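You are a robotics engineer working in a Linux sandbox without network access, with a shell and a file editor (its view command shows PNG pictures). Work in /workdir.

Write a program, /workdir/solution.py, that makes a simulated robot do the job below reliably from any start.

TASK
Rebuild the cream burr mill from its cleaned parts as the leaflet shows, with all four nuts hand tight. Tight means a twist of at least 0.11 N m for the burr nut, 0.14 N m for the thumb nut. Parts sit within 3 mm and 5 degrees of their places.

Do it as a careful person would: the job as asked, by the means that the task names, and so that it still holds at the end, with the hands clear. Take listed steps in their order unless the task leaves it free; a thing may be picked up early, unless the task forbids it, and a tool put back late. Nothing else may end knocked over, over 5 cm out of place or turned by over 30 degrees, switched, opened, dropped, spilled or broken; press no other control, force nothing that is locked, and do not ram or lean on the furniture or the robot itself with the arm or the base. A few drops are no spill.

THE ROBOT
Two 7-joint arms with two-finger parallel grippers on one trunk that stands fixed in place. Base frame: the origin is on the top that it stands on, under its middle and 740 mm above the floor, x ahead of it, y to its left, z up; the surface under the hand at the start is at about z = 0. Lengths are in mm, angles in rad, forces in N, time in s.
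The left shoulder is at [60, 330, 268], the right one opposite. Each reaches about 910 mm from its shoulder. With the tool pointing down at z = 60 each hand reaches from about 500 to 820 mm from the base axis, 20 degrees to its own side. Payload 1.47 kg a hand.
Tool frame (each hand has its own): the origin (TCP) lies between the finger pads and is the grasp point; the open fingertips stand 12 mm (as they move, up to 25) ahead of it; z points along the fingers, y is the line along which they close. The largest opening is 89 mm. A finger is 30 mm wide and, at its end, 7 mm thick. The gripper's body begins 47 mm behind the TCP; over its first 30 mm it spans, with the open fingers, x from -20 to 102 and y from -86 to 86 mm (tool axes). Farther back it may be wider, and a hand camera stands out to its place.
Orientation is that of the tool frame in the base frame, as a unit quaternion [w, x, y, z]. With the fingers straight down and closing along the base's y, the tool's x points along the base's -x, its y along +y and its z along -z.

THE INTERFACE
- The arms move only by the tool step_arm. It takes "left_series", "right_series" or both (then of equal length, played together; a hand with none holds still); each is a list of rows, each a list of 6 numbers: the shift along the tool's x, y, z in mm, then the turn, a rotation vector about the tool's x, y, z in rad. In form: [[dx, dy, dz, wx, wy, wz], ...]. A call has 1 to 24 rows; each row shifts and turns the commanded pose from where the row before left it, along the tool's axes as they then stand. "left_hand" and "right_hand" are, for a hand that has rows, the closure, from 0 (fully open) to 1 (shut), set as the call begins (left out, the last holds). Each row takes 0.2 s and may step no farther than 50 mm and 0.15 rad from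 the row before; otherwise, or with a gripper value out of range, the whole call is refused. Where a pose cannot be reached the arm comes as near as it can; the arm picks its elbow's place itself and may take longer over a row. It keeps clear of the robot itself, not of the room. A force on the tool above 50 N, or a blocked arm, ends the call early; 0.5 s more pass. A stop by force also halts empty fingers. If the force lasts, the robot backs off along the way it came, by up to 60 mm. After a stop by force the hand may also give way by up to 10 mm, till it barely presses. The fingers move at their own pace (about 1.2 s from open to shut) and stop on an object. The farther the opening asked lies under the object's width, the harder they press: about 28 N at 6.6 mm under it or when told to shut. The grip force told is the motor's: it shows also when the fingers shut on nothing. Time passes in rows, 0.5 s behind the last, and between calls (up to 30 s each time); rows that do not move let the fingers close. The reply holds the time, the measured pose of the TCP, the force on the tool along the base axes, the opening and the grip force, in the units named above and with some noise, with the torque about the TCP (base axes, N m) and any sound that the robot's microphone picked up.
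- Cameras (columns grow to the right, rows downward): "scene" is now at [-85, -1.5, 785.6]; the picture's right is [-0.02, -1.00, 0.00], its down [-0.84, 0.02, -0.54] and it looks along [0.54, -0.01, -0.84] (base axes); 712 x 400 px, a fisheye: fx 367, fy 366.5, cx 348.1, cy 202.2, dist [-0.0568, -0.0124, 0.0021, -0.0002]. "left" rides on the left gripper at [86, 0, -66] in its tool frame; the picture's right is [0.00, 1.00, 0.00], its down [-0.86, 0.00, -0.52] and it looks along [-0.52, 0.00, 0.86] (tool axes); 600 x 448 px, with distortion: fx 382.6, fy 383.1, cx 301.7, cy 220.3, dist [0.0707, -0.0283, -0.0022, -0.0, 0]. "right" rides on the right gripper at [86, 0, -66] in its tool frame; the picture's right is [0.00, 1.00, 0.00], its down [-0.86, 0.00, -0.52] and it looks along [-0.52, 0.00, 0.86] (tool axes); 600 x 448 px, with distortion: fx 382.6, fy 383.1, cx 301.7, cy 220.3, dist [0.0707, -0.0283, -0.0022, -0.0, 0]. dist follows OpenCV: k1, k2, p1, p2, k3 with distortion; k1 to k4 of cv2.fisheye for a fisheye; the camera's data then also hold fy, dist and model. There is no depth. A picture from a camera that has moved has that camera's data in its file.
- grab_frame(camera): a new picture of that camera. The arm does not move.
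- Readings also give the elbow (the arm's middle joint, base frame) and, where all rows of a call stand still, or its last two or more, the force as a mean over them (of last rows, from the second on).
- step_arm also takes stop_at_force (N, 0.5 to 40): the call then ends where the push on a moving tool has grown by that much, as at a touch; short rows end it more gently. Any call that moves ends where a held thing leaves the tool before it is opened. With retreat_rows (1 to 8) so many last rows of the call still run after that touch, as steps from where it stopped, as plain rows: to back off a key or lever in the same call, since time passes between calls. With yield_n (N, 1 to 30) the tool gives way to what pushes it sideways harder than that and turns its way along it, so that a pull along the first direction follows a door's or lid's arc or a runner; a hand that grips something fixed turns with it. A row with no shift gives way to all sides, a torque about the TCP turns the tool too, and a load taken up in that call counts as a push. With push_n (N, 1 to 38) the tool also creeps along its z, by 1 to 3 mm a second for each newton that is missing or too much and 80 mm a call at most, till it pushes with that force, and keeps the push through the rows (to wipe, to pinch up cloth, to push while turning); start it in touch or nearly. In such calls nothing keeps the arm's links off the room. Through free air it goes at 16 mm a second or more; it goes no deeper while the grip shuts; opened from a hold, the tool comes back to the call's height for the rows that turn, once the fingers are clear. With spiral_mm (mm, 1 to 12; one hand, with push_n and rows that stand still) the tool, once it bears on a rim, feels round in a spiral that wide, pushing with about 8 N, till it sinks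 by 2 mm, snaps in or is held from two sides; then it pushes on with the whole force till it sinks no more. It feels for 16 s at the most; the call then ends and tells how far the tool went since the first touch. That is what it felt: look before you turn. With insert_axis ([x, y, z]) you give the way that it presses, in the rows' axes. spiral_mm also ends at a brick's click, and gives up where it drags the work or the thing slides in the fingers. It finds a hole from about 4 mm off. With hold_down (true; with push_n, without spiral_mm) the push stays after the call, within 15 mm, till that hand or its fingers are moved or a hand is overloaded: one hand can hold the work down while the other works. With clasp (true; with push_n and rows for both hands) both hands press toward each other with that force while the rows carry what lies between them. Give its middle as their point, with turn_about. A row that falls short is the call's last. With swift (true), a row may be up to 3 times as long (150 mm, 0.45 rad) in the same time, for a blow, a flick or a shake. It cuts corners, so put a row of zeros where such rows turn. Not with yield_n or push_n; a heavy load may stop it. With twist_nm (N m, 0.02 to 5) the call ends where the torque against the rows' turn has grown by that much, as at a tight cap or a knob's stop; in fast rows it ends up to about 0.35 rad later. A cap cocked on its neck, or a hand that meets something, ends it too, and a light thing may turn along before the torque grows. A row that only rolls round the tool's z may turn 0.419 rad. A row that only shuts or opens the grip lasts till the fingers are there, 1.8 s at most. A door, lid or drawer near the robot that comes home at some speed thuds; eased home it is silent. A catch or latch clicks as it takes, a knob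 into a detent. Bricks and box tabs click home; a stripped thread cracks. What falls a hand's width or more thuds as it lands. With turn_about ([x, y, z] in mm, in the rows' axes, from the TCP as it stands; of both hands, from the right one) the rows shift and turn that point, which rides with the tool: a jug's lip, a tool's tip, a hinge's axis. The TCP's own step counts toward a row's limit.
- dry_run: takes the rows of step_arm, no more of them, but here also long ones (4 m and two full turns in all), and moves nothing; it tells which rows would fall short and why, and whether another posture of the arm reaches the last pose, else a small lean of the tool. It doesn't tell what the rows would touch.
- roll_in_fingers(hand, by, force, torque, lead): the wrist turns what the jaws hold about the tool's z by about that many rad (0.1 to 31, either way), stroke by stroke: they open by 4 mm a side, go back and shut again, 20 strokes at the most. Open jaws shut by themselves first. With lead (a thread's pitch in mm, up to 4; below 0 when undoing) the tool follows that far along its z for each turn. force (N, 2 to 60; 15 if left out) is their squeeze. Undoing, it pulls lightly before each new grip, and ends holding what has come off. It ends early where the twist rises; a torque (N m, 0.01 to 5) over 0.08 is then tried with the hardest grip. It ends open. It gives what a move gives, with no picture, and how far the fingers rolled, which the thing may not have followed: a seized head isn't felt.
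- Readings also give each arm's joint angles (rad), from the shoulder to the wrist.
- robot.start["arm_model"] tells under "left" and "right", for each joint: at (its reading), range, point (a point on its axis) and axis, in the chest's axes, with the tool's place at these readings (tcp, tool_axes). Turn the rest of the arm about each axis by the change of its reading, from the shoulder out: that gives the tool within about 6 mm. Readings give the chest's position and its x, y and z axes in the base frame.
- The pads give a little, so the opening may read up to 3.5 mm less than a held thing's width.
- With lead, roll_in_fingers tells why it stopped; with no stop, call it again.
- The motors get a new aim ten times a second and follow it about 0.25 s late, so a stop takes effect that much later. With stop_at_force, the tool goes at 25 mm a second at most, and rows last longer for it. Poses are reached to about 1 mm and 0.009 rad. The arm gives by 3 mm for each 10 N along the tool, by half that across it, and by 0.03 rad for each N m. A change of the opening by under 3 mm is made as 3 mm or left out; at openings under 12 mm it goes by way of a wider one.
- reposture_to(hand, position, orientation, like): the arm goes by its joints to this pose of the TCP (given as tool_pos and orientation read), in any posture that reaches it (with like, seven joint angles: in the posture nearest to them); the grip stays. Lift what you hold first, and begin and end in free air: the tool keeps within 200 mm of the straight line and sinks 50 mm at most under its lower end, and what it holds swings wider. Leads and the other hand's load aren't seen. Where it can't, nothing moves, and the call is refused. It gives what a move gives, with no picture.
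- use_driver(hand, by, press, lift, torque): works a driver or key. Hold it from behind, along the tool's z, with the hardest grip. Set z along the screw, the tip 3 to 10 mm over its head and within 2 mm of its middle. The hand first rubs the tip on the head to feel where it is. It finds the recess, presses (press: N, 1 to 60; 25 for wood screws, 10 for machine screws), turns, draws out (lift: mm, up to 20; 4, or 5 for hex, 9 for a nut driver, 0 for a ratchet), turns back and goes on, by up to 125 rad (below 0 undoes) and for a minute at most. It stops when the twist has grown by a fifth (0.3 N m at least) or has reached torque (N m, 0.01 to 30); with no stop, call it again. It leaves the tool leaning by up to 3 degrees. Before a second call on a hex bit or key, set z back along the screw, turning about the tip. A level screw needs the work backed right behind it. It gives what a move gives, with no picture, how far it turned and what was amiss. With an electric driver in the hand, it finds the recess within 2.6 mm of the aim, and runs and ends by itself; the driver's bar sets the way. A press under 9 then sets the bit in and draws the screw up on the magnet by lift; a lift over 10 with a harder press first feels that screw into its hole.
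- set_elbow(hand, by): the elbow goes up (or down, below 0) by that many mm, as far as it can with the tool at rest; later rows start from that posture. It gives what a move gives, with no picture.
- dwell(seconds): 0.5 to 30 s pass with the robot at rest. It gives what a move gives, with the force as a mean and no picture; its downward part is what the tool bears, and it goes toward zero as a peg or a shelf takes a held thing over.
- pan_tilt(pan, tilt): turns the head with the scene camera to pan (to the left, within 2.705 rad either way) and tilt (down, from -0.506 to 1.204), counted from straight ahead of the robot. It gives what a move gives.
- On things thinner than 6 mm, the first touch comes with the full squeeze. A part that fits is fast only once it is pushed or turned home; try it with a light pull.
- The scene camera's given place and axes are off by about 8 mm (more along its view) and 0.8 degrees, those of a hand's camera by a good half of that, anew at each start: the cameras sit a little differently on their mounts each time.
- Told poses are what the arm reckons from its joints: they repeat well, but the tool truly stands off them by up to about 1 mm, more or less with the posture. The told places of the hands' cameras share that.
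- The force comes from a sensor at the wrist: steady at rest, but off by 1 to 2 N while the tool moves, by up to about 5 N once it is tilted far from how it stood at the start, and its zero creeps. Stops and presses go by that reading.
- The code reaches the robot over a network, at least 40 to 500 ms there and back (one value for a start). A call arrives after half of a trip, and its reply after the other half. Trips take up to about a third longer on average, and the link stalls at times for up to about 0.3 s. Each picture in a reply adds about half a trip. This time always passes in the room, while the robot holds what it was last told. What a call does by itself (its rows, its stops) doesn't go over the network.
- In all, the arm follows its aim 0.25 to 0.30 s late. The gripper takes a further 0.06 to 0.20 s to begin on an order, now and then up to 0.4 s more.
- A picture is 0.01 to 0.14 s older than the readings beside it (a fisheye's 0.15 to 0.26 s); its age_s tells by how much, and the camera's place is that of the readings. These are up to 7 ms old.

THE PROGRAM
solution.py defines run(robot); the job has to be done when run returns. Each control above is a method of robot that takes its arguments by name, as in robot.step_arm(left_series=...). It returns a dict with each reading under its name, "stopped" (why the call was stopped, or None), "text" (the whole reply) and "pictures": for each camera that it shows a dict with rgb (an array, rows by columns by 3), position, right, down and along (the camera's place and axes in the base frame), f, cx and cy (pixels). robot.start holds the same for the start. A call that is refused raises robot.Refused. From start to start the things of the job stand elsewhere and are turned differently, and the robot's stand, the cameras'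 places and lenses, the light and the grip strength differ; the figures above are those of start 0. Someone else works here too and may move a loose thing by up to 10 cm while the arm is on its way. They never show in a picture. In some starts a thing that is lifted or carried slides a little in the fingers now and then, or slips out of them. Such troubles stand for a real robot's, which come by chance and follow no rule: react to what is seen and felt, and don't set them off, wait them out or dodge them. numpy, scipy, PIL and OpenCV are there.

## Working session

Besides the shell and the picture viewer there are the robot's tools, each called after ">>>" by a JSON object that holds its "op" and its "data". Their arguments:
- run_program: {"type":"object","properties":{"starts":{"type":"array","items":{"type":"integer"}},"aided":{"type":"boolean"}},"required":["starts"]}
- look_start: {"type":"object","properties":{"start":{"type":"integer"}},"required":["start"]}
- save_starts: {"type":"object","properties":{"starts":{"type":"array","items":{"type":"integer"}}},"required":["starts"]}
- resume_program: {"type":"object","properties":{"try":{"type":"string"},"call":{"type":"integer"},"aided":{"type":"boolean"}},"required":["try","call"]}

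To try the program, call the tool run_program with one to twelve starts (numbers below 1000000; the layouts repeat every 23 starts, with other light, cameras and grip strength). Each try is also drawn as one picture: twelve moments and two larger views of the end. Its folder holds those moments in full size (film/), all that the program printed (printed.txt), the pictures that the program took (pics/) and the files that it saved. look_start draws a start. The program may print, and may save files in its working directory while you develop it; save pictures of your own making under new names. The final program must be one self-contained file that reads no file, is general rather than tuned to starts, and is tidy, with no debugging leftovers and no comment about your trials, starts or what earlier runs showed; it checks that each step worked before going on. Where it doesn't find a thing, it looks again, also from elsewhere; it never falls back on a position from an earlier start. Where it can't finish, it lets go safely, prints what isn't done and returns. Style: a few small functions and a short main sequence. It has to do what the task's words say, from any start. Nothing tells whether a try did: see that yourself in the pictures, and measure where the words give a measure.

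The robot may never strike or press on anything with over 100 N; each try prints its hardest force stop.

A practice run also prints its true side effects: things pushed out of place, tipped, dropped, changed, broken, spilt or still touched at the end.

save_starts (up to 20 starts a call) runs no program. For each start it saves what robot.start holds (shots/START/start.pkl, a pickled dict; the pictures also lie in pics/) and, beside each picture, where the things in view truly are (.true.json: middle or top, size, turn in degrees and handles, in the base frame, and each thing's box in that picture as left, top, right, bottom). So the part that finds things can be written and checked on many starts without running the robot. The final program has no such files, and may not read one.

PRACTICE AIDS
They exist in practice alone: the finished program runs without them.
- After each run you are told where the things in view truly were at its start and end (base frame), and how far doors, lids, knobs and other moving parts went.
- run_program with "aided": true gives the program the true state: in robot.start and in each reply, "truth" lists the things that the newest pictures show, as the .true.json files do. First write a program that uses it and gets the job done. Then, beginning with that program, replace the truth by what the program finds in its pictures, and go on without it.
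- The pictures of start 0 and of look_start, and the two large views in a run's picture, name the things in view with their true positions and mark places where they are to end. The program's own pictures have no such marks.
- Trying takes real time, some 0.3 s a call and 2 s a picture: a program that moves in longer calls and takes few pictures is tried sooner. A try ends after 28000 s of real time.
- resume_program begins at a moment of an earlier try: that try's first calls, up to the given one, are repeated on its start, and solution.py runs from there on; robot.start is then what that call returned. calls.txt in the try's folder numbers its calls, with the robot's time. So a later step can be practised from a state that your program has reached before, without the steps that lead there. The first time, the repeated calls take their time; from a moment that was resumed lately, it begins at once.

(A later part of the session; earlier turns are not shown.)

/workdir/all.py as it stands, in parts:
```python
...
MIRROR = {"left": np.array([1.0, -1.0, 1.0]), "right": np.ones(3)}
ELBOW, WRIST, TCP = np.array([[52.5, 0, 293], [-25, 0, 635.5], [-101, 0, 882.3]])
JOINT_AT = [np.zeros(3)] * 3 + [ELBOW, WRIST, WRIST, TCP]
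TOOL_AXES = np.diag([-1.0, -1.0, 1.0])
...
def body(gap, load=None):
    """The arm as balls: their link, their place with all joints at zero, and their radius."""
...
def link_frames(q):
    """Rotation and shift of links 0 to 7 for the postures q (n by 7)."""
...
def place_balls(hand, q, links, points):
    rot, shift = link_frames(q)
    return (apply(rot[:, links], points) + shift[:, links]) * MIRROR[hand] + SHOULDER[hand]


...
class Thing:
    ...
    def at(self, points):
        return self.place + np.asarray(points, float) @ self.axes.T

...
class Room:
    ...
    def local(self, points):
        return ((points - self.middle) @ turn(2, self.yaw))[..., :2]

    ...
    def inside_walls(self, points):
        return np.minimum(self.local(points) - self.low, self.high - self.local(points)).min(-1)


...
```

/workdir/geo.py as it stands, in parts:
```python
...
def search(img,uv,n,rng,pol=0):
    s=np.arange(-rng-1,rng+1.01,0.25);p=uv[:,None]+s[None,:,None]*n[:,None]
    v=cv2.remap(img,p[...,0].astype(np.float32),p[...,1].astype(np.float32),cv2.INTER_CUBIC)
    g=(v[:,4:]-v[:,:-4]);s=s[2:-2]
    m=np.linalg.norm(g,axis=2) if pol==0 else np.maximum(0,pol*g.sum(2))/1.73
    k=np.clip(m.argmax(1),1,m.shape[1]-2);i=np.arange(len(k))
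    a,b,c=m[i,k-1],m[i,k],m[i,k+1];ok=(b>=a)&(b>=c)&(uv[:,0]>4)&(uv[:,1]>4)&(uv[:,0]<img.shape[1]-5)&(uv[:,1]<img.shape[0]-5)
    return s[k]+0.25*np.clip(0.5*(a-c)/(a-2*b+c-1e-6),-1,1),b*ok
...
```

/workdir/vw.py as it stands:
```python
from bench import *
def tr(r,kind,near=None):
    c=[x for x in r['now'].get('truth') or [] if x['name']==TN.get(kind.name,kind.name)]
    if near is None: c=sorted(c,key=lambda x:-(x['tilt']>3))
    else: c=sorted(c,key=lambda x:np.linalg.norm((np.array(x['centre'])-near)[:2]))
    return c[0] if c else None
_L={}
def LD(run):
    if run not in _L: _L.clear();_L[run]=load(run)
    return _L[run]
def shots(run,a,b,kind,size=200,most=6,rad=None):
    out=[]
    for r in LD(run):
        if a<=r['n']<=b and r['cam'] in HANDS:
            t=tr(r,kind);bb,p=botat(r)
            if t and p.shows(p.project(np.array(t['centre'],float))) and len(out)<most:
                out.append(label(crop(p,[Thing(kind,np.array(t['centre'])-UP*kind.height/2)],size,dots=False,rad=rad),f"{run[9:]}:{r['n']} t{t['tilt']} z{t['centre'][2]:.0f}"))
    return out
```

```bash
cd /workdir && cat src/e_room.py src/b_arm.py src/j_plan.py
```

```text
# ---------------------------------------------------------------- the room and the ways through it

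BASES = [block(shoulder, 0, (radius, radius), top, radius)
         for shoulder in SHOULDER.values() for radius, top in ((63, 66), (49, 315))]


def block_distance(points, blocks):
    x, y, yaw, half_x, half_y, corner, top = np.array(blocks, float).reshape(-1, 7).T
    dx, dy = points[..., 0, None] - x, points[..., 1, None] - y
    along = np.abs(dx * np.cos(yaw) + dy * np.sin(yaw)) - half_x
    across = np.abs(dy * np.cos(yaw) - dx * np.sin(yaw)) - half_y
    beside = np.hypot(np.maximum(along, 0), np.maximum(across, 0)) - corner
    return np.hypot(np.maximum(beside, 0), np.maximum(points[..., 2, None] - top, 0)).min(-1, initial=1e3)


def ball_distance(points, balls):
    return (cdist(points.reshape(-1, 3), balls[:, :3]) - balls[:, 3]).min(1).reshape(points.shape[:-1])


class Room:
    """The table, with a wall on each side where no floor shows.  Beside it all below TALL counts as taken."""
    TALL = 300.0

    def __init__(self, pictures):
        middle, self.yaw, self.half, floor = find_table(pictures)
        self.middle = np.r_[middle, 0]
        self.unknown = 270.0  # things up to this height may stand anywhere until they have been found
        bases, floor = self.local(np.array(list(SHOULDER.values()))), self.local(floor)
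        self.low, self.high = (
            sign * np.where((sign * floor > self.half + 500).sum(0) > 100, self.half + 400,
                            np.maximum(self.half - 10, (sign * bases).max(0) + 215)) for sign in (-1, 1))

    def local(self, points):
        return ((points - self.middle) @ turn(2, self.yaw))[..., :2]

    def inside_edge(self, points):
        return (self.half - np.abs(self.local(points))).min(-1)

    def inside_walls(self, points):
        return np.minimum(self.local(points) - self.low, self.high - self.local(points)).min(-1)


@dataclass
class Space:
    """Tells how far an arm in given postures keeps from the room, the things in it and the robot."""
    hand: str
    gap: float
    load: list
    room: Room
    other_arm: np.ndarray
    blocks: list
    arm_blocks: list = field(default_factory=list)  # these only the arm has to avoid, not the hand

    @cached_property
    def shape(self):
        return body(self.gap, self.load)

    def clearance(self, q, hand_low=False):
        if len(q) > 80:
            return np.r_[self.clearance(q[:80], hand_low), self.clearance(q[80:], hand_low)]
        links, points, radius = self.shape
        balls = place_balls(self.hand, q, links, points)
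        out, links, radius = balls[:, links >= 2], links[links >= 2], radius[links >= 2]
        height = out[..., 2]
        gaps = [self.room.inside_walls(out), ball_distance(out, self.other_arm) - 5, ball_distance(out, FIXED),
                block_distance(out, self.blocks),
                np.where(links < 7, block_distance(out, self.arm_blocks), 1e3),
                np.where(np.isin(links, (5, 6)), block_distance(out, BASES) - 20, 1e3),
                np.where(links > 2, np.maximum(self.room.inside_edge(out) + 90, height - Room.TALL), 1e3),
                np.where((links == 2) | (links == 7) & hand_low, 1e3, height - self.room.unknown)]
        return np.min([(np.min(gaps, 0) - radius).min(1), self.self_clearance(balls), self.berth_clearance(q)], 0)

    def berth_clearance(self, q):
        links, points, radius = berth(self.gap)
        balls = place_balls(self.hand, q, links, points)
        clear = (np.minimum(block_distance(balls, BASES), ball_distance(balls, self.other_arm) + 5) - radius).min(1)
        return np.maximum(clear, 3 + clear / 2)  # to cut into it a little only makes the arm fall short

    def self_clearance(self, balls):
        links, _, radius = self.shape
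        apart = links[:, None] - links[None]
        i, j = np.nonzero((apart >= 4) | (apart == 3) & (links[:, None] == 7))
        return (np.linalg.norm(balls[:, i] - balls[:, j], axis=-1) - radius[i] - radius[j]).min(1) + 8

    def is_free(self, a, b, margin):
        """Whether the straight way between two postures keeps the margin; near its ends, as much as they do."""
        length = joint_distance(a, b)
        for count in (7, 3 + int(length / 0.04)):
            steps = np.linspace(0, 1, count)
            way = a + steps[:, None] * (b - a)
            clear = np.minimum(self.clearance(way), wrist_out(way) - 50)
            needed = np.minimum(clear[0] + 60 * length * steps, clear[-1] + 60 * length * (1 - steps)) - 3
            if (clear < np.minimum(needed, margin)).any():
                return False
        return True

    def detours(self, start, goal, rng, tilt, margin):
        """Free postures to go by, the nearest first; without tilt the hand points as it does at the ends."""
        via = start + rng.random((600, 1)) * (goal - start)
        via[::3, 0], via[1::3, 0] = start[0], goal[0]
        shift = rng.normal(size=(600, 3)) * rng.uniform(0.1, 1.0, (600, 1)) * (0.4, 1.0, 1.0)
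        via[:, [0, 1, 3]] += shift
        via[:, 5] -= shift[:, 1] + shift[:, 2]
        via += tilt * (0.5 * rng.normal(size=via.shape) * (1, 1, 0.3, 1, 0.3, 1, 1)
                       + rng.random((600, 1)) * (REST - via) * (0, 1, 1, 1, 1, 1, 0))
        via = via[ordinary(via)]
        via = rng.permutation(via[self.clearance(via) > margin + 5])[:120]
        return via[np.argsort(joint_distance(start, via) + joint_distance(via, goal))]

    def route(self, start, goal, rng, margin):
        """Postures from start to goal with free straight ways between them, if there are such."""
        if self.is_free(start, goal, margin):
            return [start, goal]
        trees = [[start]], [[goal]]
        for tilt in (0.0, 0.0, 0.3, 0.6, 1.0, 1.0, 1.0):
            for q in self.detours(start, goal, rng, tilt, margin):
                ways = []
                for tree in trees:
                    tried = tree[:1] + sorted(tree[1:], key=lambda way: joint_distance(way[-1], q))[:2]
                    ways.append(next((way for way in tried if self.is_free(way[-1], q, margin)), None))
                    if ways[-1]:
                        tree.append(ways[-1] + [q])
                if all(ways):
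                    return self.shortened(ways[0] + [q] + ways[1][::-1], margin)
        return []

    def shortened(self, path, margin):
        if len(path) < 3:
            return path
        far = next(k for k in range(len(path) - 1, 0, -1) if k == 1 or self.is_free(path[0], path[k], margin))
        return path[:1] + self.shortened(path[far:], margin)


REST = np.array([0.0, -0.45, 0.0, 1.1, 0.0, 0.6, 0.0])  # raised over its base, out of the other arm's way


def joint_distance(a, b):
    return np.linalg.norm((a - b) * (1.0, 1.0, 0.8, 0.8, 0.5, 0.5, 0.2), axis=-1)


# ---------------------------------------------------------------- the arms' geometry
# Given for the right arm with all joints at zero, from its shoulder; the left one is its mirror image.

SHOULDER = {"left": np.array([60.0, 330.0, 268.0]), "right": np.array([60.0, -330.0, 268.0])}
MIRROR = {"left": np.array([1.0, -1.0, 1.0]), "right": np.ones(3)}
ELBOW, WRIST, TCP = np.array([[52.5, 0, 293], [-25, 0, 635.5], [-101, 0, 882.3]])
JOINT_AT = [np.zeros(3)] * 3 + [ELBOW, WRIST, WRIST, TCP]
TOOL_AXES = np.diag([-1.0, -1.0, 1.0])
LOWEST = np.array([-3.054, -2.024, -3.054, -0.052, -3.054, -1.658, -3.054])
HIGHEST = np.array([3.054, 2.059, 3.054, 3.159, 3.054, 3.106, 3.054])
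LINK_CAPSULES = [  # link, one end, other end, radius
    (0, (0, 0, -250), (0, 0, -10), 49), (1, (0, 30, 0), (0, 60, 0), 47),
    (2, (0, 76, -8), (0, 76, 122), 48), (2, (0, 35, 122), (0, -8, 122), 48), (2, (0, 0, 155), (0, 0, 190), 46),
    (3, (15, 15, 220), (52, 30, 293), 46), (3, (52, -5, 293), (52, -70, 293), 45),
    (4, (30, -75, 320), (-25, -75, 385), 42), (4, (-25, -35, 385), (-25, 0, 385), 44),
    (4, (-25, 0, 420), (-25, 0, 500), 44), (5, (-25, -20, 530), (-25, -55, 570), 34),
    (5, (-25, -55, 605), (-25, -55, 640), 36), (6, (-25, -20, 635), (-25, 45, 635), 39),
    (6, (-63, 0, 642), (-101, 0, 630), 41), (6, (-101, 0, 660), (-101, 0, 720), 42)]
HAND_CAPSULES = [  # in the tool frame: body, motor box, camera and its stalk
    ((3, 18, -130), (3, 18, -66), 36), ((3, -18, -130), (3, -18, -66), 36), ((-42, 0, -104), (-42, 0, -84), 22),
    ((45, 0, -114), (70, 0, -94), 13), ((93, 0, -75), (93, 0, -75), 23)]
POST_CAPSULES = [((0, 0, 10), (0, 0, 25), 53), ((-35, 0, 62), (35, 0, 62), 30), ((5, 0, 110), (-170, 0, 730), 22),
                 ((-150, 0, 790), (-150, 0, 790), 110)] + [((-98, y, 92), (64, y, 92), 14) for y in (-18, 0, 18)]


def beads(a, b, radius):
    """A capsule as a row of balls (x, y, z, radius)."""
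    count = int(np.ceil(np.linalg.norm(np.subtract(a, b)) / (0.85 * radius))) + 1
    return np.c_[np.linspace(a, b, count), np.full(count, radius)]


FLANGES = [(x + 50 * np.cos(a), y + 50 * np.sin(a), 2, 16) for x, y, _ in SHOULDER.values() for a in np.arange(20) * PI / 10]
FIXED = np.vstack([beads(*c) for c in POST_CAPSULES] + [FLANGES])
EYE, EYE_TILT = np.array([86.0, 0.0, -66.0]), 0.543  # the hand camera in the tool frame


def fingertip(gap):
    """How far the fingertips stand ahead of the TCP at this opening."""
    return np.sqrt(55.0 ** 2 - (gap / 2 - 9) ** 2) - 31.0


def body(gap, load=None):
    """The arm as balls: their link, their place with all joints at zero, and their radius."""
    tip, hand = fingertip(gap), [beads(*c) for c in HAND_CAPSULES]
    for side in (-1, 1):
        hand += [beads((x, side * (gap / 2 + 5), tip - 9), (x, side * (gap / 2 + 8), -20), 10) for x in (-8, 8)]
        hand.append(beads((0, side * (gap / 2 + 15), -35), (0, side * (gap / 2 + 24), -60), 20))
    hand = np.vstack(hand + ([] if load is None else [load]))
    hand[:, :3] = TCP + hand[:, :3] @ TOOL_AXES
    balls = np.vstack([np.insert(beads(*c[1:]), 0, c[0], 1) for c in LINK_CAPSULES] + [np.insert(hand, 0, 7, 1)])
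    return balls[:, 0].astype(int), balls[:, 1:4], balls[:, 4]


def berth(gap):
    """Balls round the hand, with all joints at zero, that the robot itself keeps off its arms' bases and shoulders."""
    half = np.array([(106, 18, -86, 21), (-42, 10, -101, 39), (0, 43 + 0.31 * gap, -55, 37),
                     (-3, 5 + gap / 2, 7, 30), (8, 21, -172, 54)])
    balls = np.vstack([half, half * (1, -1, 1, 1)])
    return np.full(len(balls), 7), TCP + balls[:, :3] @ TOOL_AXES, balls[:, 3]


def link_frames(q):
    """Rotation and shift of links 0 to 7 for the postures q (n by 7)."""
    rot, shift = [np.tile(np.eye(3), (len(q), 1, 1))], [np.zeros((len(q), 3))]
    for i, point in enumerate(JOINT_AT):
        rot.append(rot[-1] @ turn(2 - i % 2, q[:, i]))
        shift.append(shift[-1] + apply(rot[-2] - rot[-1], point))
    return np.stack(rot, 1), np.stack(shift, 1)


def place_balls(hand, q, links, points):
    rot, shift = link_frames(q)
    return (apply(rot[:, links], points) + shift[:, links]) * MIRROR[hand] + SHOULDER[hand]


def tool_pose(hand, q):
    rot, shift = (x[0, 7] for x in link_frames(q[None]))
    m = MIRROR[hand]
    return (rot @ TCP + shift) * m + SHOULDER[hand], rot @ TOOL_AXES * np.outer(m, m)


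SWINGS = np.r_[0, np.outer([0.05, 0.1, 0.17, 0.25, 0.35, 0.5, 0.7], [1, -1]).ravel()]


def postures(hand, position, axes):
    """Joint angles (poses, ways, 7) for tool poses; nan where a way has no solution.

    The spare freedom is the wrist's swing out of the arm's upright plane; with it fixed the rest is closed form.
    """
    m = MIRROR[hand]
    p = ((position - SHOULDER[hand]) * m).reshape(-1, 1, 3)
    r7 = (axes * np.outer(m, m) @ TOOL_AXES).reshape(-1, 1, 3, 3)
    across = apply(np.swapaxes(r7, -1, -2), np.cross(UP, p))
    q7 = wrap(np.arctan2(across[..., 0], across[..., 1]) + SWINGS)
    r6 = r7 @ turn(2, -q7)
    wrist = p + apply(r6, WRIST - TCP)
    fore = WRIST - ELBOW
    a, b, u = np.linalg.norm(ELBOW), np.linalg.norm(fore), unit(wrist)
    ways = []
    with np.errstate(invalid="ignore", divide="ignore"):
        q4 = np.arccos(ELBOW @ fore / a / b) + np.arccos(((wrist ** 2).sum(-1) - a * a - b * b) / (2 * a * b))
        bend = turn(1, q4)
        w = unit(ELBOW + apply(bend, fore))
        cos_fore, cos_pin = (bend[..., 2] * w).sum(-1), (r6[..., 1] * u).sum(-1)
        n, pin = unit(bend[..., 2] - cos_fore[..., None] * w), unit(r6[..., 1] - cos_pin[..., None] * u)
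        swivel = np.arccos(-cos_fore * cos_pin / np.sqrt((1 - cos_fore ** 2) * (1 - cos_pin ** 2)))[..., None]
        for side in (1, -1):
            v = np.cos(swivel) * pin + side * np.sin(swivel) * np.cross(u, pin)
            r3 = np.stack([u, v, np.cross(u, v)], -1) @ np.stack([w, n, np.cross(w, n)], -2)
            rest = np.swapaxes(r3 @ bend, -1, -2) @ r6
            q5 = np.arctan2(-rest[..., 0, 1], rest[..., 1, 1])
            q6 = wrap(np.arctan2(-rest[..., 2, 0], rest[..., 2, 2]) - 0.7) + 0.7
            q3 = np.arctan2(r3[..., 2, 1], -r3[..., 2, 0])
            for q3 in (wrap(2 * q3) / 2, wrap(wrap(2 * q3) / 2 + PI)):
                r2 = r3 @ turn(2, -q3)
                q1, q2 = np.arctan2(-r2[..., 0, 1], r2[..., 1, 1]), np.arctan2(-r2[..., 2, 0], r2[..., 2, 2])
                ways.append(np.stack([q1, q2, q3, q4, q5, q6, q7], -1))
    return np.concatenate(ways, 1)


def joint_room(q):
    """The least distance of any joint from its stops."""
    return np.nan_to_num(np.minimum(q - LOWEST, HIGHEST - q).min(-1), nan=-1.0)


def wrist_out(q):
    """How far the wrist stands from the base's axis."""
    rot, shift = link_frames(np.nan_to_num(q.reshape(-1, 7)))
    return np.linalg.norm((rot[:, 4] @ WRIST + shift[:, 4])[:, :2], axis=1).reshape(q.shape[:-1])


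def ordinary(q):
    """Whether postures have the elbow up and the wrist bent the usual way; in others the robot picks its own."""
    return ((joint_room(q) > 0.05) & (np.abs(q[..., 2]) < 0.9) & (np.abs(q[..., 4]) < 0.8)
            & (q[..., 1] > -1.2) & (q[..., 5] > 0.25) & (wrist_out(q) > 100))


# ---------------------------------------------------------------- choosing hand, hold and way

MARGINS = (6.0, 3.0, 0.0)  # of room round the arm: the wider ones are tried first
BACK_OFF = 70.0  # how far from a part on the table the hand begins its straight approach


@dataclass
class Reach:
    """A way to get a hand over a thing: its cost, the thing turned as it suits, and the posture to come by."""
    cost: float
    hand: str = None
    hold: Hold = None
    thing: Thing = None
    posture: np.ndarray = None


def opening(width):
    return min(width + 18, 89)


def best_reach(bot, hand, hold, things, rise, space, margin, extra=0.0, rolls=()):
    """The best of these things to come down on; there the tool must also have room to roll by these angles."""
    grip = hold.grip(things[0].kind) if hold else bot.grips[hand]
    positions, axes = (np.array(x) for x in zip(*(tool_for(thing, grip) for thing in things)))
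    back = -BACK_OFF * axes[:, :, 2] if rise is None else rise * UP
    line = np.stack([positions + back, positions + back / 2] + [positions] * (1 + len(rolls)), 1)
    axes = axes[:, None] @ turn(2, np.r_[0, 0, 0, rolls])
    failed = [q for q in bot.shunned[hand] if np.linalg.norm((tool_pose(hand, q)[0] - things[0].place)[:2]) < 100]
    cost, k, posture = best_posture(space, line, axes, bot.joints(hand), failed, margin + 5 * len(failed), extra)
    return Reach(cost) if k is None else Reach(cost, hand, hold, things[k], posture)


def reach_table(bot, hand, hold, part, margin, turns=None):
    """For taking a part from the table, or setting it down there."""
    turns = np.arange(part.kind.alike) * 2 * PI / part.kind.alike if turns is None else turns
    space = bot.space(hand, opening(hold.gap(part.kind) if hold else bot.gap(hand)), [part], part.place)
    return best_reach(bot, hand, hold, [part.turned(a) for a in turns], None, space, margin)


def safe_height(bot):
    """A height at which a part's foot passes over the mill and all that is on it."""
    return 20 + max(thing.place[2] + thing.kind.height for thing in [bot.mill] + bot.mounted)


def reach_seat(bot, hand, hold, step, margin):
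    seats = [step.seated(bot.mill).turned(a) for a in hold.turns]
    space = bot.space(hand, step.kind.width + 8, [bot.mill] + bot.mounted, seats[0].place)
    askew = 2 * np.abs(hold.turns) * (np.ptp(hold.turns) < 1)
    rise = max(safe_height(bot) - step.seat[2], step.kind.height - step.kind.tips + 25)
    strokes = (0.3, 0.6, -0.2, -0.6) if step.twist else ()
    return best_reach(bot, hand, hold, seats, rise, space, margin, askew, strokes)


def leaning_holds(kind):
    """Holds for a part that is only to be moved on the table; the chute and what lies may also be taken by their ends."""
    pitches, chute = (0.0, -0.3, 0.3, -0.55, 0.55, -0.8, -1.0), kind.proper is CHUTE
    yaws, tips = (0.0,) if kind.alike == 24 else (PI / 2, -PI / 2), 1.5 * (kind in (SPACER, BURR_NUT))
    lying = kind.fallen and abs(kind.fallen.tilt - PI / 2) < 0.3
    length = kind.proper.height if lying else 46 * (kind is CHUTE)
    return ([Hold(yaw, 8 * np.sign(pitch) * (not chute), pitch, tips=tips, spare=10 * chute) for pitch in pitches for yaw in yaws]
            + [Hold(yaw, 8 * np.sign(pitch), pitch, width=length, tips=1) for pitch in pitches[1:5] for yaw in (0, PI) if length])


def free_spots(bot, part):
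    """Places on the table with room for the part: first those on its way to the mill, and well in front of the robot."""
    spots = level_grid(bot.room.middle, 800, 40).reshape(-1, 3)
    to_robot = cdist(spots[:, :2], [(0, 0), *(shoulder[:2] for shoulder in SHOULDER.values())]).min(1)
    room = np.min([block_distance(spots, blocks_of(bot.things)), block_distance(spots, bot.mill.blocks()) - 55,
                   to_robot - 170, bot.room.inside_edge(spots) - 40], 0) - part.kind.radius
    way = np.linalg.norm(spots - part.place, axis=1) + 0.3 * np.linalg.norm(spots - bot.mill.place, axis=1)
    way += 3 * np.maximum(120 - spots[:, 0], 0) + 2 * np.maximum(280 - to_robot, 0) - 3 * np.minimum(room, 70)
    return spots[room > 25][np.argsort(way[room > 25])]


def relay(bot, takes, hold, hand=None):
    """One of these ways to take a part, and where to set it down so that a hand then gets it with this hold."""
    for take in takes[:4]:
        kind, then = take.thing.kind, hand or take.hand
        spots = [spot for spot in free_spots(bot, take.thing)
                 if all(230 < np.linalg.norm((spot - SHOULDER[h])[:2]) < 700 for h in (take.hand, then))]
        for spot in spots[:30]:
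            for yaw in bot.rng.permutation(np.arange(max(8 // kind.alike, 1)) * PI / 4):
                there = Thing(kind, spot, turn(2, yaw))
                leave = reach_table(bot, take.hand, take.hold, there, 14.0)
                if leave.cost < 2.5 and reach_table(bot, then, hold, there, 14.0).cost < 2.5:
                    return take, leave
    return None


def ranked(reaches):
    return sorted((reach for reach in reaches if reach.hand), key=lambda reach: reach.cost + 1.5 * abs(reach.hold.pitch))


def cheapest(reaches):
    """The best of the reaches that are found with the widest margin; reaches is a function of that."""
    return next(filter(None, (ranked(reaches(margin)) for margin in MARGINS)), [])


def required(way):
    if not way:
        raise Trouble("no hand gets at it")
    return way


def best_of(reaches):
    return required(reaches)[0]


def seat_reaches(bot, step):
    return cheapest(lambda margin: [reach_seat(bot, hand, hold, step, margin) for hand in HANDS for hold in step.holds])


def table_reaches(bot, part, holds):
    return cheapest(lambda margin: [reach_table(bot, hand, hold, part, margin) for hand in HANDS for hold in holds])


def plan(bot, part, step):
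    """How to take the part, and where to: its seat, or a spot on the table if no hand can take it straight there."""
    seats = seat_reaches(bot, step)
    for margin in MARGINS if seats else ():
        direct = [(reach_table(bot, seat.hand, seat.hold, part, margin), seat) for seat in seats]
        if any(take.hand for take, _ in direct):
            return min(direct, key=lambda pair: pair[0].cost + pair[1].cost)
        takes = ranked(reach_table(bot, hand, hold, part, margin) for hand in HANDS for hold in leaning_holds(part.kind))
        if way := relay(bot, takes, seats[0].hold, seats[0].hand):
            return way
    bot.shunned = {hand: [] for hand in HANDS}
    raise Trouble("no hand gets at it")


MILL_HOLDS = [hold for angle in STUD_ANGLES for hold in shifted(angle, 5.0, (0.0,))]  # by its ring, between the studs


def hemmed_in(bot, part):
    return not any(reach_table(bot, hand, hold, part, MARGINS[0]).hand for hold in leaning_holds(part.kind) for hand in HANDS)


def in_the_way(bot, part):
    """A neighbour that has to go first, if no hand gets at the part with room to spare."""
    near = sorted((other for other in bot.loose if 0 < apart(other, part) < 80 + other.kind.radius), key=lambda t: apart(t, part))
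    return near and hemmed_in(bot, part) and next((other for other in near if not hemmed_in(bot, other)), None)


def crowding(mill, hemmed):
    """How much too close the mill stands to these parts, or a seat to an arm's base; its front needs most room."""
    seats, bases = mill.at([step.seat for step in STEPS]), np.array(list(SHOULDER.values()))
    short = np.where(seats[:, 2] < 100, 175, 150) - cdist(seats[:, :2], bases[:, :2]).min(1)
    return max(short.max(), 100 - distance_from(mill, hemmed))


def distance_from(mill, things):
    foot = MILL.prisms[0].foot
    return block_distance(mill.at(strung(foot, np.roll(foot, -1, 0), 5)[0]), blocks_of(things)).min()


def roomier_place(bot):
    """The mill, shifted by a little if it is crowded; if it can be, where no part is in its way."""
    hemmed = [part for part in bot.loose if distance_from(bot.mill, [part]) < 85 and hemmed_in(bot, part)]
    if crowding(bot.mill, hemmed) < 15:
        return bot.mill
    places = [bot.mill.moved(np.r_[38 * way, 0, 0, 0]) for way in CIRCLE]
    places = [mill for mill in places if distance_from(mill, [bot.leaflet]) > 25 and np.linalg.norm(mill.place) > 200]
    return min(places, key=lambda mill: crowding(mill, hemmed) + 8 * (distance_from(mill, bot.loose) < 20), default=bot.mill)
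```

```bash
cd /workdir && cat bench.py | head -60; cat > q44.py <<'E'
from vw import *
import re,ast
P=LD('runs/043_start9')
b,p=at(P,864)
print(b.room.__dict__)
L=[l for l in open('runs/043_start9/log.txt') if ' q [' in l]
for l in L:
    n=int(l.split()[0])
    if 865<=n<=892 or n in(915,918,919,922):
        q=np.array(ast.literal_eval(re.search(r' q (\[[^]]*\])',l)[1]))
        links,points,radius=body(22)
        balls=place_balls('left',q[None],links,points)[0]
        d=b.room.inside_walls(balls)-radius
        k=np.argmin(d)
        print(n,q,'wall %.1f link %d'%(d[k],links[k]),balls[k].round(),b.room.local(balls[k]).round(),'leant' in l)
E
python q44.py
```

```text
# held sequences from aided runs: (run, hand, kind, [records]) with true in-hand pose
from rp import *
import glob,os
TN={'stopper':'bean tube stopper','mill':'burr mill'}
def truth_of(rec,kind,near):
    c=[x for x in rec['now'].get('truth') or [] if x['name']==TN.get(kind.name,kind.name)]
    return min(c,key=lambda x:np.linalg.norm(np.array(x['centre'])-near)) if c else None
def sequences(run):
    P=load(run);out=[];cur={}
    for i,r in enumerate(P):
        h=r['cam']
        if h not in HANDS: continue
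        if r['tag']=='take': cur[h]=[r];out.append(cur[h])
        elif r['tag']=='check_grip' and h in cur and r['state']['grips'][h]: cur[h].append(r)
    return [s for s in out if len(s)>1]
def pose(rec,h):
    n=rec['now'];w,x,y,z=n[h+'_orientation'];return np.array(n[h+'_tool_pos']),Rotation.from_quat([x,y,z,w]).as_matrix()
if __name__=='__main__':
  for run in sorted(glob.glob('runs/'+sys.argv[1]+'_*')):
    run=os.path.basename(run)
    for s in sequences(run):
        h=s[0]['cam'];k=KINDS[s[1]['state']['grips'][h][0]];L=[]
        for r in s[:3]:
            p,a=pose(r,h);t=truth_of(r,k,p)
            if t: L.append((r['n'],(np.array(t['centre'])-p)@a,t['tilt'],r['now'][h+'_finger_gap']))
        if len(L)>1 and np.abs(L[1][1]-L[0][1]).max()>1.5 or len(L)>1 and L[1][2]>1: print(run,k.name,[(n,np.round(c-L[0][1],1).tolist(),t,g) for n,c,t,g in L])
    print(run,len(sequences(run)))Traceback (most recent call last):
  File "/workdir/q44.py", line 3, in <module>
    P=LD('runs/043_start9')
  File "/workdir/vw.py", line 9, in LD
    if run not in _L: _L.clear();_L[run]=load(run)
                                         ~~~~^^^^^
  File "/workdir/rp.py", line 11, in load
    def load(run): return [dict(r,old=int(run[:3])<39) for r in pickle.load(open(f'runs/{run}/pics.pkl','rb'))]
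                                                                            ~~~~^^^^^^^^^^^^^^^^^^^^^^^^^^^^^
FileNotFoundError: [Errno 2] No such file or directory: 'runs/runs/043_start9/pics.pkl'
```

```bash
cd /workdir && sed -i "s#'runs/043_start9')#'043_start9')#" q44.py && python q44.py; cat rp.py; sed -n 1,200p src/h_survey.py
```

```text
{'yaw': array(0.8), 'half': array([625.8, 427.8]), 'middle': array([250., 265.,   0.]), 'unknown': array(45.), 'low': array([-770.1, -827.8]), 'high': array([615.8, 417.8])}
865 [-0.1 -1.   0.2  2.8  0.2  1.3  0.1] wall 19.6 link 3 [-157.  357.  481.] [-223.  353.] False
866 [-0.1 -1.   0.2  2.9  0.2  1.3  0.1] wall 19.6 link 3 [-157.  357.  481.] [-223.  353.] False
867 [-0.1 -1.   0.2  2.9  0.2  1.3  0.1] wall 20.9 link 3 [-155.  357.  483.] [-221.  352.] False
868 [-0.1 -1.   0.2  2.9  0.2  1.3  0.1] wall 19.6 link 3 [-155.  359.  483.] [-220.  353.] False
869 [ 0.1 -1.   0.1  2.9  0.1  1.2 -0.6] wall -5.4 link 3 [-145.  405.  482.] [-180.  378.] True
870 [ 0.1 -1.   0.1  2.9  0.1  1.2 -0.6] wall -6.0 link 3 [-145.  405.  482.] [-180.  379.] True
871 [-0.4 -1.1  0.5  2.9  0.4  1.4  1.1] wall 82.6 link 3 [-157.  268.  474.] [-286.  290.] False
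872 [-0.4 -1.1  0.5  2.9  0.4  1.4  1.1] wall 80.6 link 3 [-158.  270.  474.] [-285.  292.] False
873 [-0.2 -1.   0.3  2.9  0.3  1.3  0.5] wall 38.3 link 3 [-156.  332.  485.] [-239.  334.] False
874 [-0.4 -1.1  0.5  2.9  0.4  1.4  1.1] wall 75.9 link 3 [-158.  277.  475.] [-280.  297.] False
875 [-0.4 -1.1  0.5  2.9  0.4  1.4  1.1] wall 75.9 link 3 [-158.  277.  475.] [-280.  297.] False
876 [ 0.1 -1.   0.1  2.9  0.   1.2 -0.5] wall -11.5 link 3 [-143.  415.  480.] [-172.  384.] True
877 [ 0.1 -1.   0.1  2.9  0.1  1.2 -0.5] wall -6.0 link 3 [-145.  405.  482.] [-180.  379.] True
878 [-0.4 -1.1  0.5  2.9  0.4  1.3  1.1] wall 77.9 link 3 [-159.  273.  473.] [-284.  295.] True
879 [-0.4 -1.1  0.5  2.9  0.4  1.4  1.1] wall 77.8 link 3 [-158.  274.  475.] [-282.  295.] False
880 [-0.2 -1.   0.3  2.9  0.3  1.3  0.5] wall 36.1 link 3 [-156.  335.  484.] [-237.  337.] False
881 [-0.4 -1.1  0.5  2.9  0.4  1.3  1.1] wall 78.6 link 3 [-157.  274.  476.] [-282.  294.] False
882 [-0.4 -1.1  0.5  2.9  0.4  1.4  1.1] wall 78.6 link 3 [-157.  274.  476.] [-282.  294.] False
883 [ 0.1 -1.   0.1  2.9  0.1  1.2 -0.6] wall -3.8 link 3 [-143.  405.  484.] [-179.  377.] True
884 [ 0.1 -1.   0.1  2.9  0.1  1.2 -0.7] wall -4.4 link 3 [-143.  405.  484.] [-179.  377.] True
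885 [-0.5 -1.1  0.5  2.9  0.5  1.4  1.1] wall 87.5 link 3 [-157.  261.  472.] [-290.  285.] False
886 [-0.5 -1.1  0.5  2.9  0.5  1.4  1.1] wall 88.2 link 3 [-155.  262.  474.] [-288.  285.] False
887 [-0.3 -1.   0.4  2.9  0.3  1.3  0.5] wall 45.7 link 3 [-156.  321.  484.] [-248.  327.] False
888 [-0.5 -1.1  0.5  2.9  0.5  1.4  1.1] wall 88.3 link 3 [-157.  261.  472.] [-290.  284.] False
889 [-0.5 -1.1  0.5  2.9  0.5  1.4  1.1] wall 89.5 link 3 [-156.  259.  472.] [-291.  283.] False
890 [ 0.1 -1.   0.   2.9  0.   1.2 -0.7] wall -11.2 link 3 [-142.  416.  481.] [-170.  384.] True
891 [ 0.1 -1.   0.   2.9  0.   1.2 -0.7] wall -11.2 link 3 [-142.  416.  481.] [-170.  384.] True
892 [-0.5 -1.1  0.5  2.9  0.5  1.4  1.1] wall 88.2 link 3 [-155.  262.  474.] [-288.  285.] True
915 [ 0.1 -0.9  0.   2.9  0.   1.2 -0.9] wall -10.2 link 3 [-140.  417.  482.] [-168.  383.] True
918 [ 0.  -1.   0.1  2.9  0.1  1.2 -0.9] wall -3.3 link 3 [-145.  402.  483.] [-183.  376.] True
919 [ 0.  -1.   0.1  2.9  0.1  1.2 -0.9] wall -4.9 link 3 [-145.  404.  483.] [-180.  378.] False
922 [-0.2 -1.   0.3  2.9  0.3  1.2  0.1] wall 44.8 link 3 [-153.  326.  487.] [-242.  328.] False
from pv import *
import glob
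KINDS={k.name:k for k in (MILL,LEAFLET,CUP,CHUTE,SWEEPER,CONE,BURR_NUT,SPACER,CARRIER,THUMB_NUT,RING_BURR,TUBE,STOPPER)}
def kname(k): return k.name+('*%d'%stances(k.proper).index(k) if k.fallen else '')
KINDS.update({kname(k):k for k in FALLEN});KINDS.update({k.name+'*':k for k in FALLEN[::-1] if k.alike<24})
def upk(t): return t and Thing(KINDS[t[0]],np.array(t[1]),np.array(t[2]))
class Rep:
    Refused=Exception
    def __init__(s,n): s.start=n
    def grab_frame(s,camera): return {'pictures':{camera:s.p}}
def load(run): return [dict(r,old=int(run[:3])<39) for r in pickle.load(open(f'runs/{run}/pics.pkl','rb'))]
def botat(rec):
    r=Rep(rec['now']);b=Bot(r);s=rec['state']
    if s['room']: b.room=Room.__new__(Room);b.room.__dict__.update({k:np.array(v) for k,v in s['room'].items()})
    for h in HANDS: b.mount[h][:]=s['mount'][h];b.grips[h]=upk(s['grips'][h])
    if rec.get('old'):
        for h in HANDS: b.mount[h][:3]+=np.array([-.7,0,1.])@CAM
    b.leaflet,b.mill,b.loose,b.done=upk(s['leaflet']),upk(s['mill']),[upk(t) for t in s['loose']],[STEPS[i] for i in s['done']]
    r.p=dict(rec['data']);r.p['rgb']=cv2.imdecode(np.frombuffer(r.p['rgb'],np.uint8),1)
    return b,b.look(rec['cam'])
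def at(P,n): return botat(min(P,key=lambda r:abs(r['n']-n)))
def bgr(p): return p.rgb[...,::-1].copy()
def overlay(p,things,scale=1.):
    im=cv2.resize(bgr(p),None,fx=scale,fy=scale,interpolation=cv2.INTER_CUBIC);im=(255*(im/255.)**.7).astype(np.uint8)
    for t in things:
        for u in (p.project(t.at(t.edges(p.camera()[0])[0]))+.5)*scale-.5:
            if np.abs(u).max()<5000: cv2.circle(im,(int(u[0]*8),int(u[1]*8)),6,(0,255,0),-1,cv2.LINE_AA,3)
    return im
# ---------------------------------------------------------------- looking over the table

def look_round(bot):
    pictures = []
    for pan in (-2.4, -1.2, 0.0, 1.2, 2.4):
        bot.call("pan_tilt", pan=pan, tilt=0.98)
        bot.call("dwell", seconds=0.5)
        pictures.append(bot.look("scene"))
    return pictures


def shown_from(bot, hand, q, cells, robot):
    """The points of the table that a hand's camera would show in this posture, with a part's width round them."""
    position, axes = tool_pose(hand, q)
    eye = position + axes @ EYE
    x, y, z = ((cells - eye) @ axes @ turn(1, -EYE_TILT)).T
    shown = (np.abs(y) < 0.66 * z) & (x < 0.48 * z) & (x > -0.28 * z) & (z < 520)
    if not shown.any():
        return shown
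    points = (cells[shown][:, None] + 25 * CIRCLE[::9]).reshape(-1, 3)
    hidden = meets(eye, unit(points - eye), np.vstack([robot, bot.balls(hand, 6, q)]))
    for thing in filter(None, (bot.leaflet, bot.mill)):
        hidden |= thing.hides(points, eye)
    shown[shown] = ~hidden.reshape(-1, 4).any(1)
    return shown


def viewpoints(bot, hand, height, askew, pitch, spacing):
    """Free postures with the hand's camera at this height, and turned by askew from the way to the arm's base."""
    eyes = level_grid(SHOULDER[hand] + bot.rng.uniform(-40, 40, 3), 700, spacing, height).reshape(-1, 3)
    eyes = eyes[bot.room.inside_edge(eyes) > 40]
    axes = downward(np.arctan2(*(SHOULDER[hand] - eyes).T[1::-1]) + askew, pitch)
    q = postures(hand, eyes - apply(axes, EYE), axes)[:, ::len(SWINGS)]
    q = q[np.arange(len(q)), np.nan_to_num(np.abs(q[..., [2, 4]]).sum(-1), nan=9).argmin(1)]
    q = q[ordinary(q) & (np.abs(q[:, 0]) < 2.2)]
    return q[bot.space(hand, 89, work=FAR).clearance(q) > 35] if len(q) else q


def views_from_above(bot, cells, height, hands):
    """Few hand-camera postures that together show these points: straight down, and aslant for what that leaves out."""
    robot = {hand: np.vstack([FIXED, bot.balls(other_hand(hand), posture=bot.rest(other_hand(hand), FAR))]) for hand in hands}
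    views, enough = [], max(0.005 * len(cells), 1)
    for bearings in ([(0.0, -EYE_TILT, 80)], [(askew, 0.0, 55) for askew in (-2.6, -1.6, -0.8, 0.8, 1.6, 2.6)]):
        options = [(hand, q, shown_from(bot, hand, q, cells, robot[hand]))
                   for hand in hands for bearing in bearings for q in viewpoints(bot, hand, height, *bearing)]
        unseen = np.ones(len(cells), bool)
        while options:
            hand, q, shown = max(options, key=lambda o: (o[2] & unseen).sum())
            if (shown & unseen).sum() < enough:
                break
            views.append((hand, q))
            unseen &= ~shown
        cells = cells[unseen]
    return sorted(views, key=lambda v: (v[0], v[1][0]))


def photograph(bot, cells, height=430.0, hands=HANDS):
    """Pictures from above that together show these points; a view that the arm does not get to is left out."""
    pictures = []
    for hand, q in views_from_above(bot, cells, height, [hand for hand in hands if not bot.grips[hand]]):
        with suppress(Trouble):
            bot.go(hand, q)
            bot.grip(hand, 89)
            pictures.append(bot.look(hand))
    return pictures


def left_out(cells, pictures):
    """The points that none of the pictures shows with a part's width round them."""
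    return cells[~np.any([p.shows(p.project(cells[:, None] + 28 * CIRCLE[::6])).all(1) for p in pictures], 0)]


def table_cells(room, step=30):
    """Points of the table within the arms' reach."""
    cells = level_grid(room.middle, 800, step).reshape(-1, 3)
    near = np.min([np.linalg.norm((cells - s)[:, :2], axis=1) for s in SHOULDER.values()], 0)
    return cells[(room.inside_edge(cells) > 10) & (near < 760) & (near > 60) & (cells[:, 0] > -220)]
```

View /workdir/runs/043_start9/film.png

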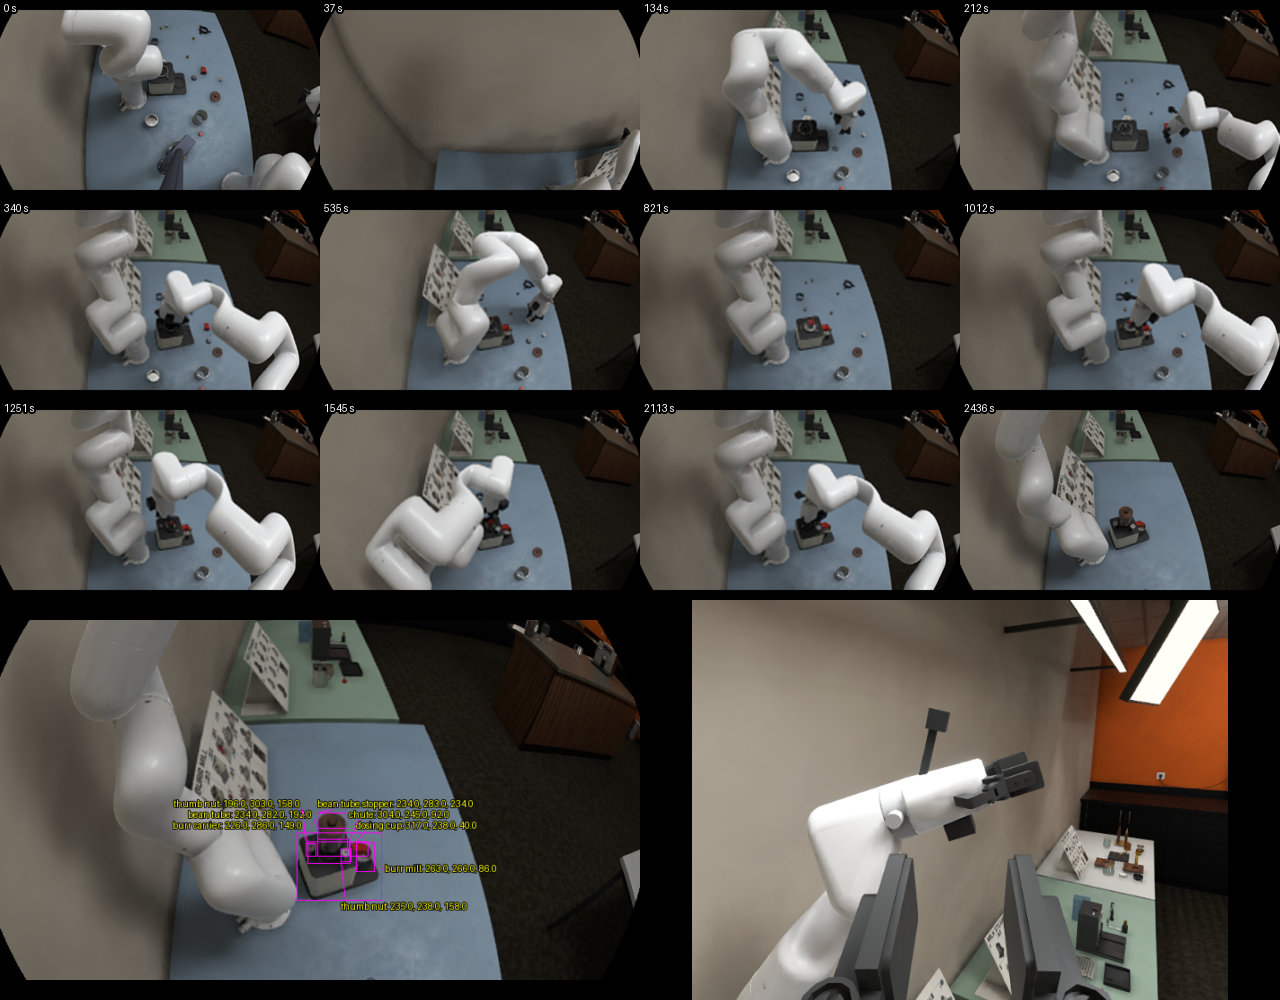

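```bash
cd /workdir && cat > q45.py <<'E'
from vw import *
import re,ast,glob
def jac(q):
    rot,shift=(x[0] for x in link_frames(q[None]))
    ax=np.array([rot[i][:,2-i%2] for i in range(7)])
    pts=np.array([rot[i]@JOINT_AT[i]+shift[i] for i in range(7)])
    tcp=rot[7]@TCP+shift[7]
    return np.c_[np.cross(ax,tcp-pts),ax].T,rot[7]@TOOL_AXES
def rolled(hand,q,ang,W=np.ones(7)):
    n=int(abs(ang)/0.05)+1
    for _ in range(n):
        J,R=jac(q)
        q=q+W*(np.linalg.pinv(J*W)@np.r_[0,0,0,R[:,2]*ang/n*MIRROR[hand][1]])
    return q
D=[]
for f in sorted(glob.glob('runs/04[23]_*/log.txt')):
    last={}
    for l in open(f):
        m=re.search(r' q (\[[^]]*\])',l)
        if not m: continue
        h='left' if "'left" in l else 'right'
        q=np.array(ast.literal_eval(m[1]))
        s=re.search(r"_series': \((\d+), (\[[^]]*\])",l)
        if s and h in last:
            v=ast.literal_eval(s[2])
            if abs(v[5])>0.7 and max(map(abs,v[:5]))<0.5 and 'stopped' not in l: D.append((f[5:-8],int(l.split()[0]),h,last[h],v[5],q))
        last[h]=q
print(len(D))
pickle.dump(D,open('/tmp/rolls.pkl','wb'))
np.set_printoptions(precision=2,suppress=True,linewidth=200)
for d in D[::len(D)//25]:
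    print(d[0],d[1],d[2][0],d[3],d[4],'act',d[5]-d[3],'pred',rolled(d[2],d[3],d[4])-d[3])
E
python q45.py
```

```text
2281
042_start10 214 l [ 0.36 -0.12  0.04  2.26  0.01  1.    0.03] 1.2 act [ 0.06  0.   -0.06  0.   -0.01  0.   -1.19] pred [ 0.07  0.   -0.06  0.   -0.01 -0.   -1.19]
042_start10 594 l [ 0.33 -0.1   0.17  2.26  0.02  0.97 -0.52] -2.4 act [-0.12  0.    0.12  0.    0.01  0.    2.4 ] pred [-0.12 -0.    0.11 -0.    0.01  0.    2.39]
042_start11 759 r [ 0.57 -0.11  0.06  2.28  0.02  0.97 -2.89] 2.4 act [-0.14  0.    0.14  0.    0.01  0.    2.4 ] pred [-0.13 -0.    0.12 -0.    0.02  0.    2.39]
042_start14 590 r [ 0.27 -0.02  0.21  2.19  0.02  0.98  0.08] -2.41 act [ 0.02 -0.01 -0.03  0.01  0.   -0.01 -2.42] pred [ 0.02  0.   -0.02  0.   -0.   -0.   -2.41]
042_start15 562 r [ 0.84 -0.48 -0.07  2.6  -0.04  1.   -0.71] 2.4 act [-0.42 -0.02  0.4   0.    0.21  0.02  2.22] pred [-0.45 -0.03  0.42 -0.    0.24  0.02  2.2 ]
042_start3 283 l [ 0.43 -0.24  0.07  2.4   0.02  0.98 -1.19] -2.4 act [-0.28 -0.02  0.27  0.    0.08  0.    2.33] pred [-0.27 -0.01  0.26 -0.    0.08  0.    2.34]
042_start3 778 l [-0.48 -0.2   0.01  2.59  0.02  1.05  1.24] 2.4 act [ 0.23 -0.01 -0.23  0.   -0.05  0.   -2.36] pred [ 0.21 -0.   -0.21 -0.   -0.05  0.   -2.36]
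042_start4 486 r [ 0.83  0.14 -0.    1.99  0.    1.02 -0.07] -2.4 act [-0.18  0.    0.19  0.   -0.03 -0.01 -2.38] pred [-0.14  0.    0.15 -0.   -0.02  0.   -2.38]
042_start5 683 l [ 0.36 -0.76  0.21  2.78  0.16  1.12 -2.15] -2.41 act [-0.55 -0.2   0.47 -0.04  0.41  0.15  2.04] pred [-0.55 -0.19  0.47 -0.03  0.41  0.16  2.03]
042_start6 585 r [ 0.87  0.65  0.3   1.27 -0.18  1.22 -1.4 ] 2.4 act [ 0.29 -0.01 -0.43  0.    0.26 -0.01  2.27] pred [ 0.28 -0.02 -0.41  0.    0.26 -0.01  2.26]
042_start7 271 r [ 0.54 -0.27 -0.15  2.43 -0.06  0.98 -2.86] 2.4 act [-0.29  0.01  0.27  0.    0.09  0.    2.32] pred [-0.29  0.    0.28  0.    0.09 -0.    2.33]
042_start8 336 r [ 1.37  0.59 -0.13  1.33  0.08  1.23  1.09] -2.4 act [-0.28  0.    0.4   0.01 -0.24 -0.01 -2.27] pred [-0.28  0.01  0.4  -0.   -0.24  0.01 -2.27]
043_start22 574 l [ 1.34  0.25  0.15  1.84 -0.04  1.05  1.49] -1.4 act [ 0.1  -0.01 -0.12  0.01  0.04  0.    1.38] pred [ 0.13 -0.   -0.14  0.    0.04 -0.    1.37]
043_start23 563 r [ 0.69 -0.51  0.29  2.62  0.16  1.02  2.02] -2.4 act [ 0.45  0.02 -0.42  0.   -0.23 -0.01 -2.2 ] pred [ 0.46  0.02 -0.43  0.   -0.24 -0.01 -2.19]
043_start24 579 r [ 0.93  0.04 -0.02  2.37  0.    1.02  1.2 ] -1.2 act [-0.05  0.    0.05  0.   -0.    0.01 -1.2 ] pred [-0.02 -0.    0.02 -0.   -0.    0.   -1.2 ]
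043_start25 284 r [ 0.26 -0.2  -0.01  2.36 -0.01  0.97 -1.2 ] 2.4 act [-0.22  0.    0.22 -0.01  0.05  0.01  2.37] pred [-0.23 -0.    0.22 -0.    0.05  0.    2.36]
043_start3 263 l [ 0.29 -0.24  0.2   2.39  0.06  1.    1.19] 2.4 act [ 0.25  0.   -0.23  0.01 -0.07 -0.01 -2.34] pred [ 0.26  0.   -0.25  0.   -0.07 -0.   -2.34]
043_start3 792 l [-1.26  0.08  0.2   2.34  0.35  0.87 -0.23] -1.2 act [ 0.08 -0.01 -0.07  0.    0.01 -0.01  1.21] pred [ 0.04 -0.   -0.04 -0.    0.    0.    1.2 ]
043_start35 587 l [ 0.37 -0.02  0.2   2.18 -0.01  0.98 -0.93] -2.4 act [-0.03  0.    0.03  0.    0.01  0.01  2.39] pred [-0.02 -0.    0.02  0.    0.   -0.    2.4 ]
043_start36 559 r [ 0.07 -0.3   0.29  2.46  0.11  0.97  2.01] -2.41 act [ 0.35  0.02 -0.33 -0.01 -0.12  0.   -2.31] pred [ 0.32  0.01 -0.3   0.   -0.11 -0.01 -2.32]
043_start38 580 r [ 0.38 -0.49  0.36  2.59  0.19  1.03  1.5 ] -2.41 act [ 0.42  0.03 -0.4   0.01 -0.21 -0.03 -2.23] pred [ 0.44  0.03 -0.42  0.   -0.22 -0.02 -2.22]
043_start39 548 l [ 0.4  -0.04  0.07  2.2  -0.    0.98  1.22] 2.4 act [ 0.03  0.   -0.02  0.01  0.   -0.01 -2.4 ] pred [ 0.04  0.   -0.04 -0.   -0.    0.   -2.4 ]
043_start7 609 l [ 0.39  0.46  0.25  1.79 -0.14  0.91 -1.02] -1.2 act [ 0.2  -0.01 -0.23  0.    0.13  0.    1.12] pred [ 0.17 -0.01 -0.2   0.    0.11 -0.01  1.13]
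043_start8 635 r [ 1.03  0.67  0.4   1.26 -0.25  1.27 -0.92] 2.4 act [ 0.28 -0.05 -0.43  0.02  0.27 -0.04  2.25] pred [ 0.27 -0.03 -0.41  0.01  0.26 -0.02  2.26]
043_start9 431 r [ 1.33  0.59 -0.05  1.33  0.02  1.22  1.37] -2.39 act [-0.3   0.02  0.43  0.01 -0.26  0.02 -2.25] pred [-0.28  0.02  0.4  -0.   -0.24  0.02 -2.26]
043_start9 1159 r [ 0.82  0.49  0.03  1.75 -0.02  0.9   0.33] -1.2 act [-0.19  0.01  0.22 -0.01 -0.13  0.02 -1.11] pred [-0.18  0.01  0.21 -0.   -0.13  0.01 -1.12]
```

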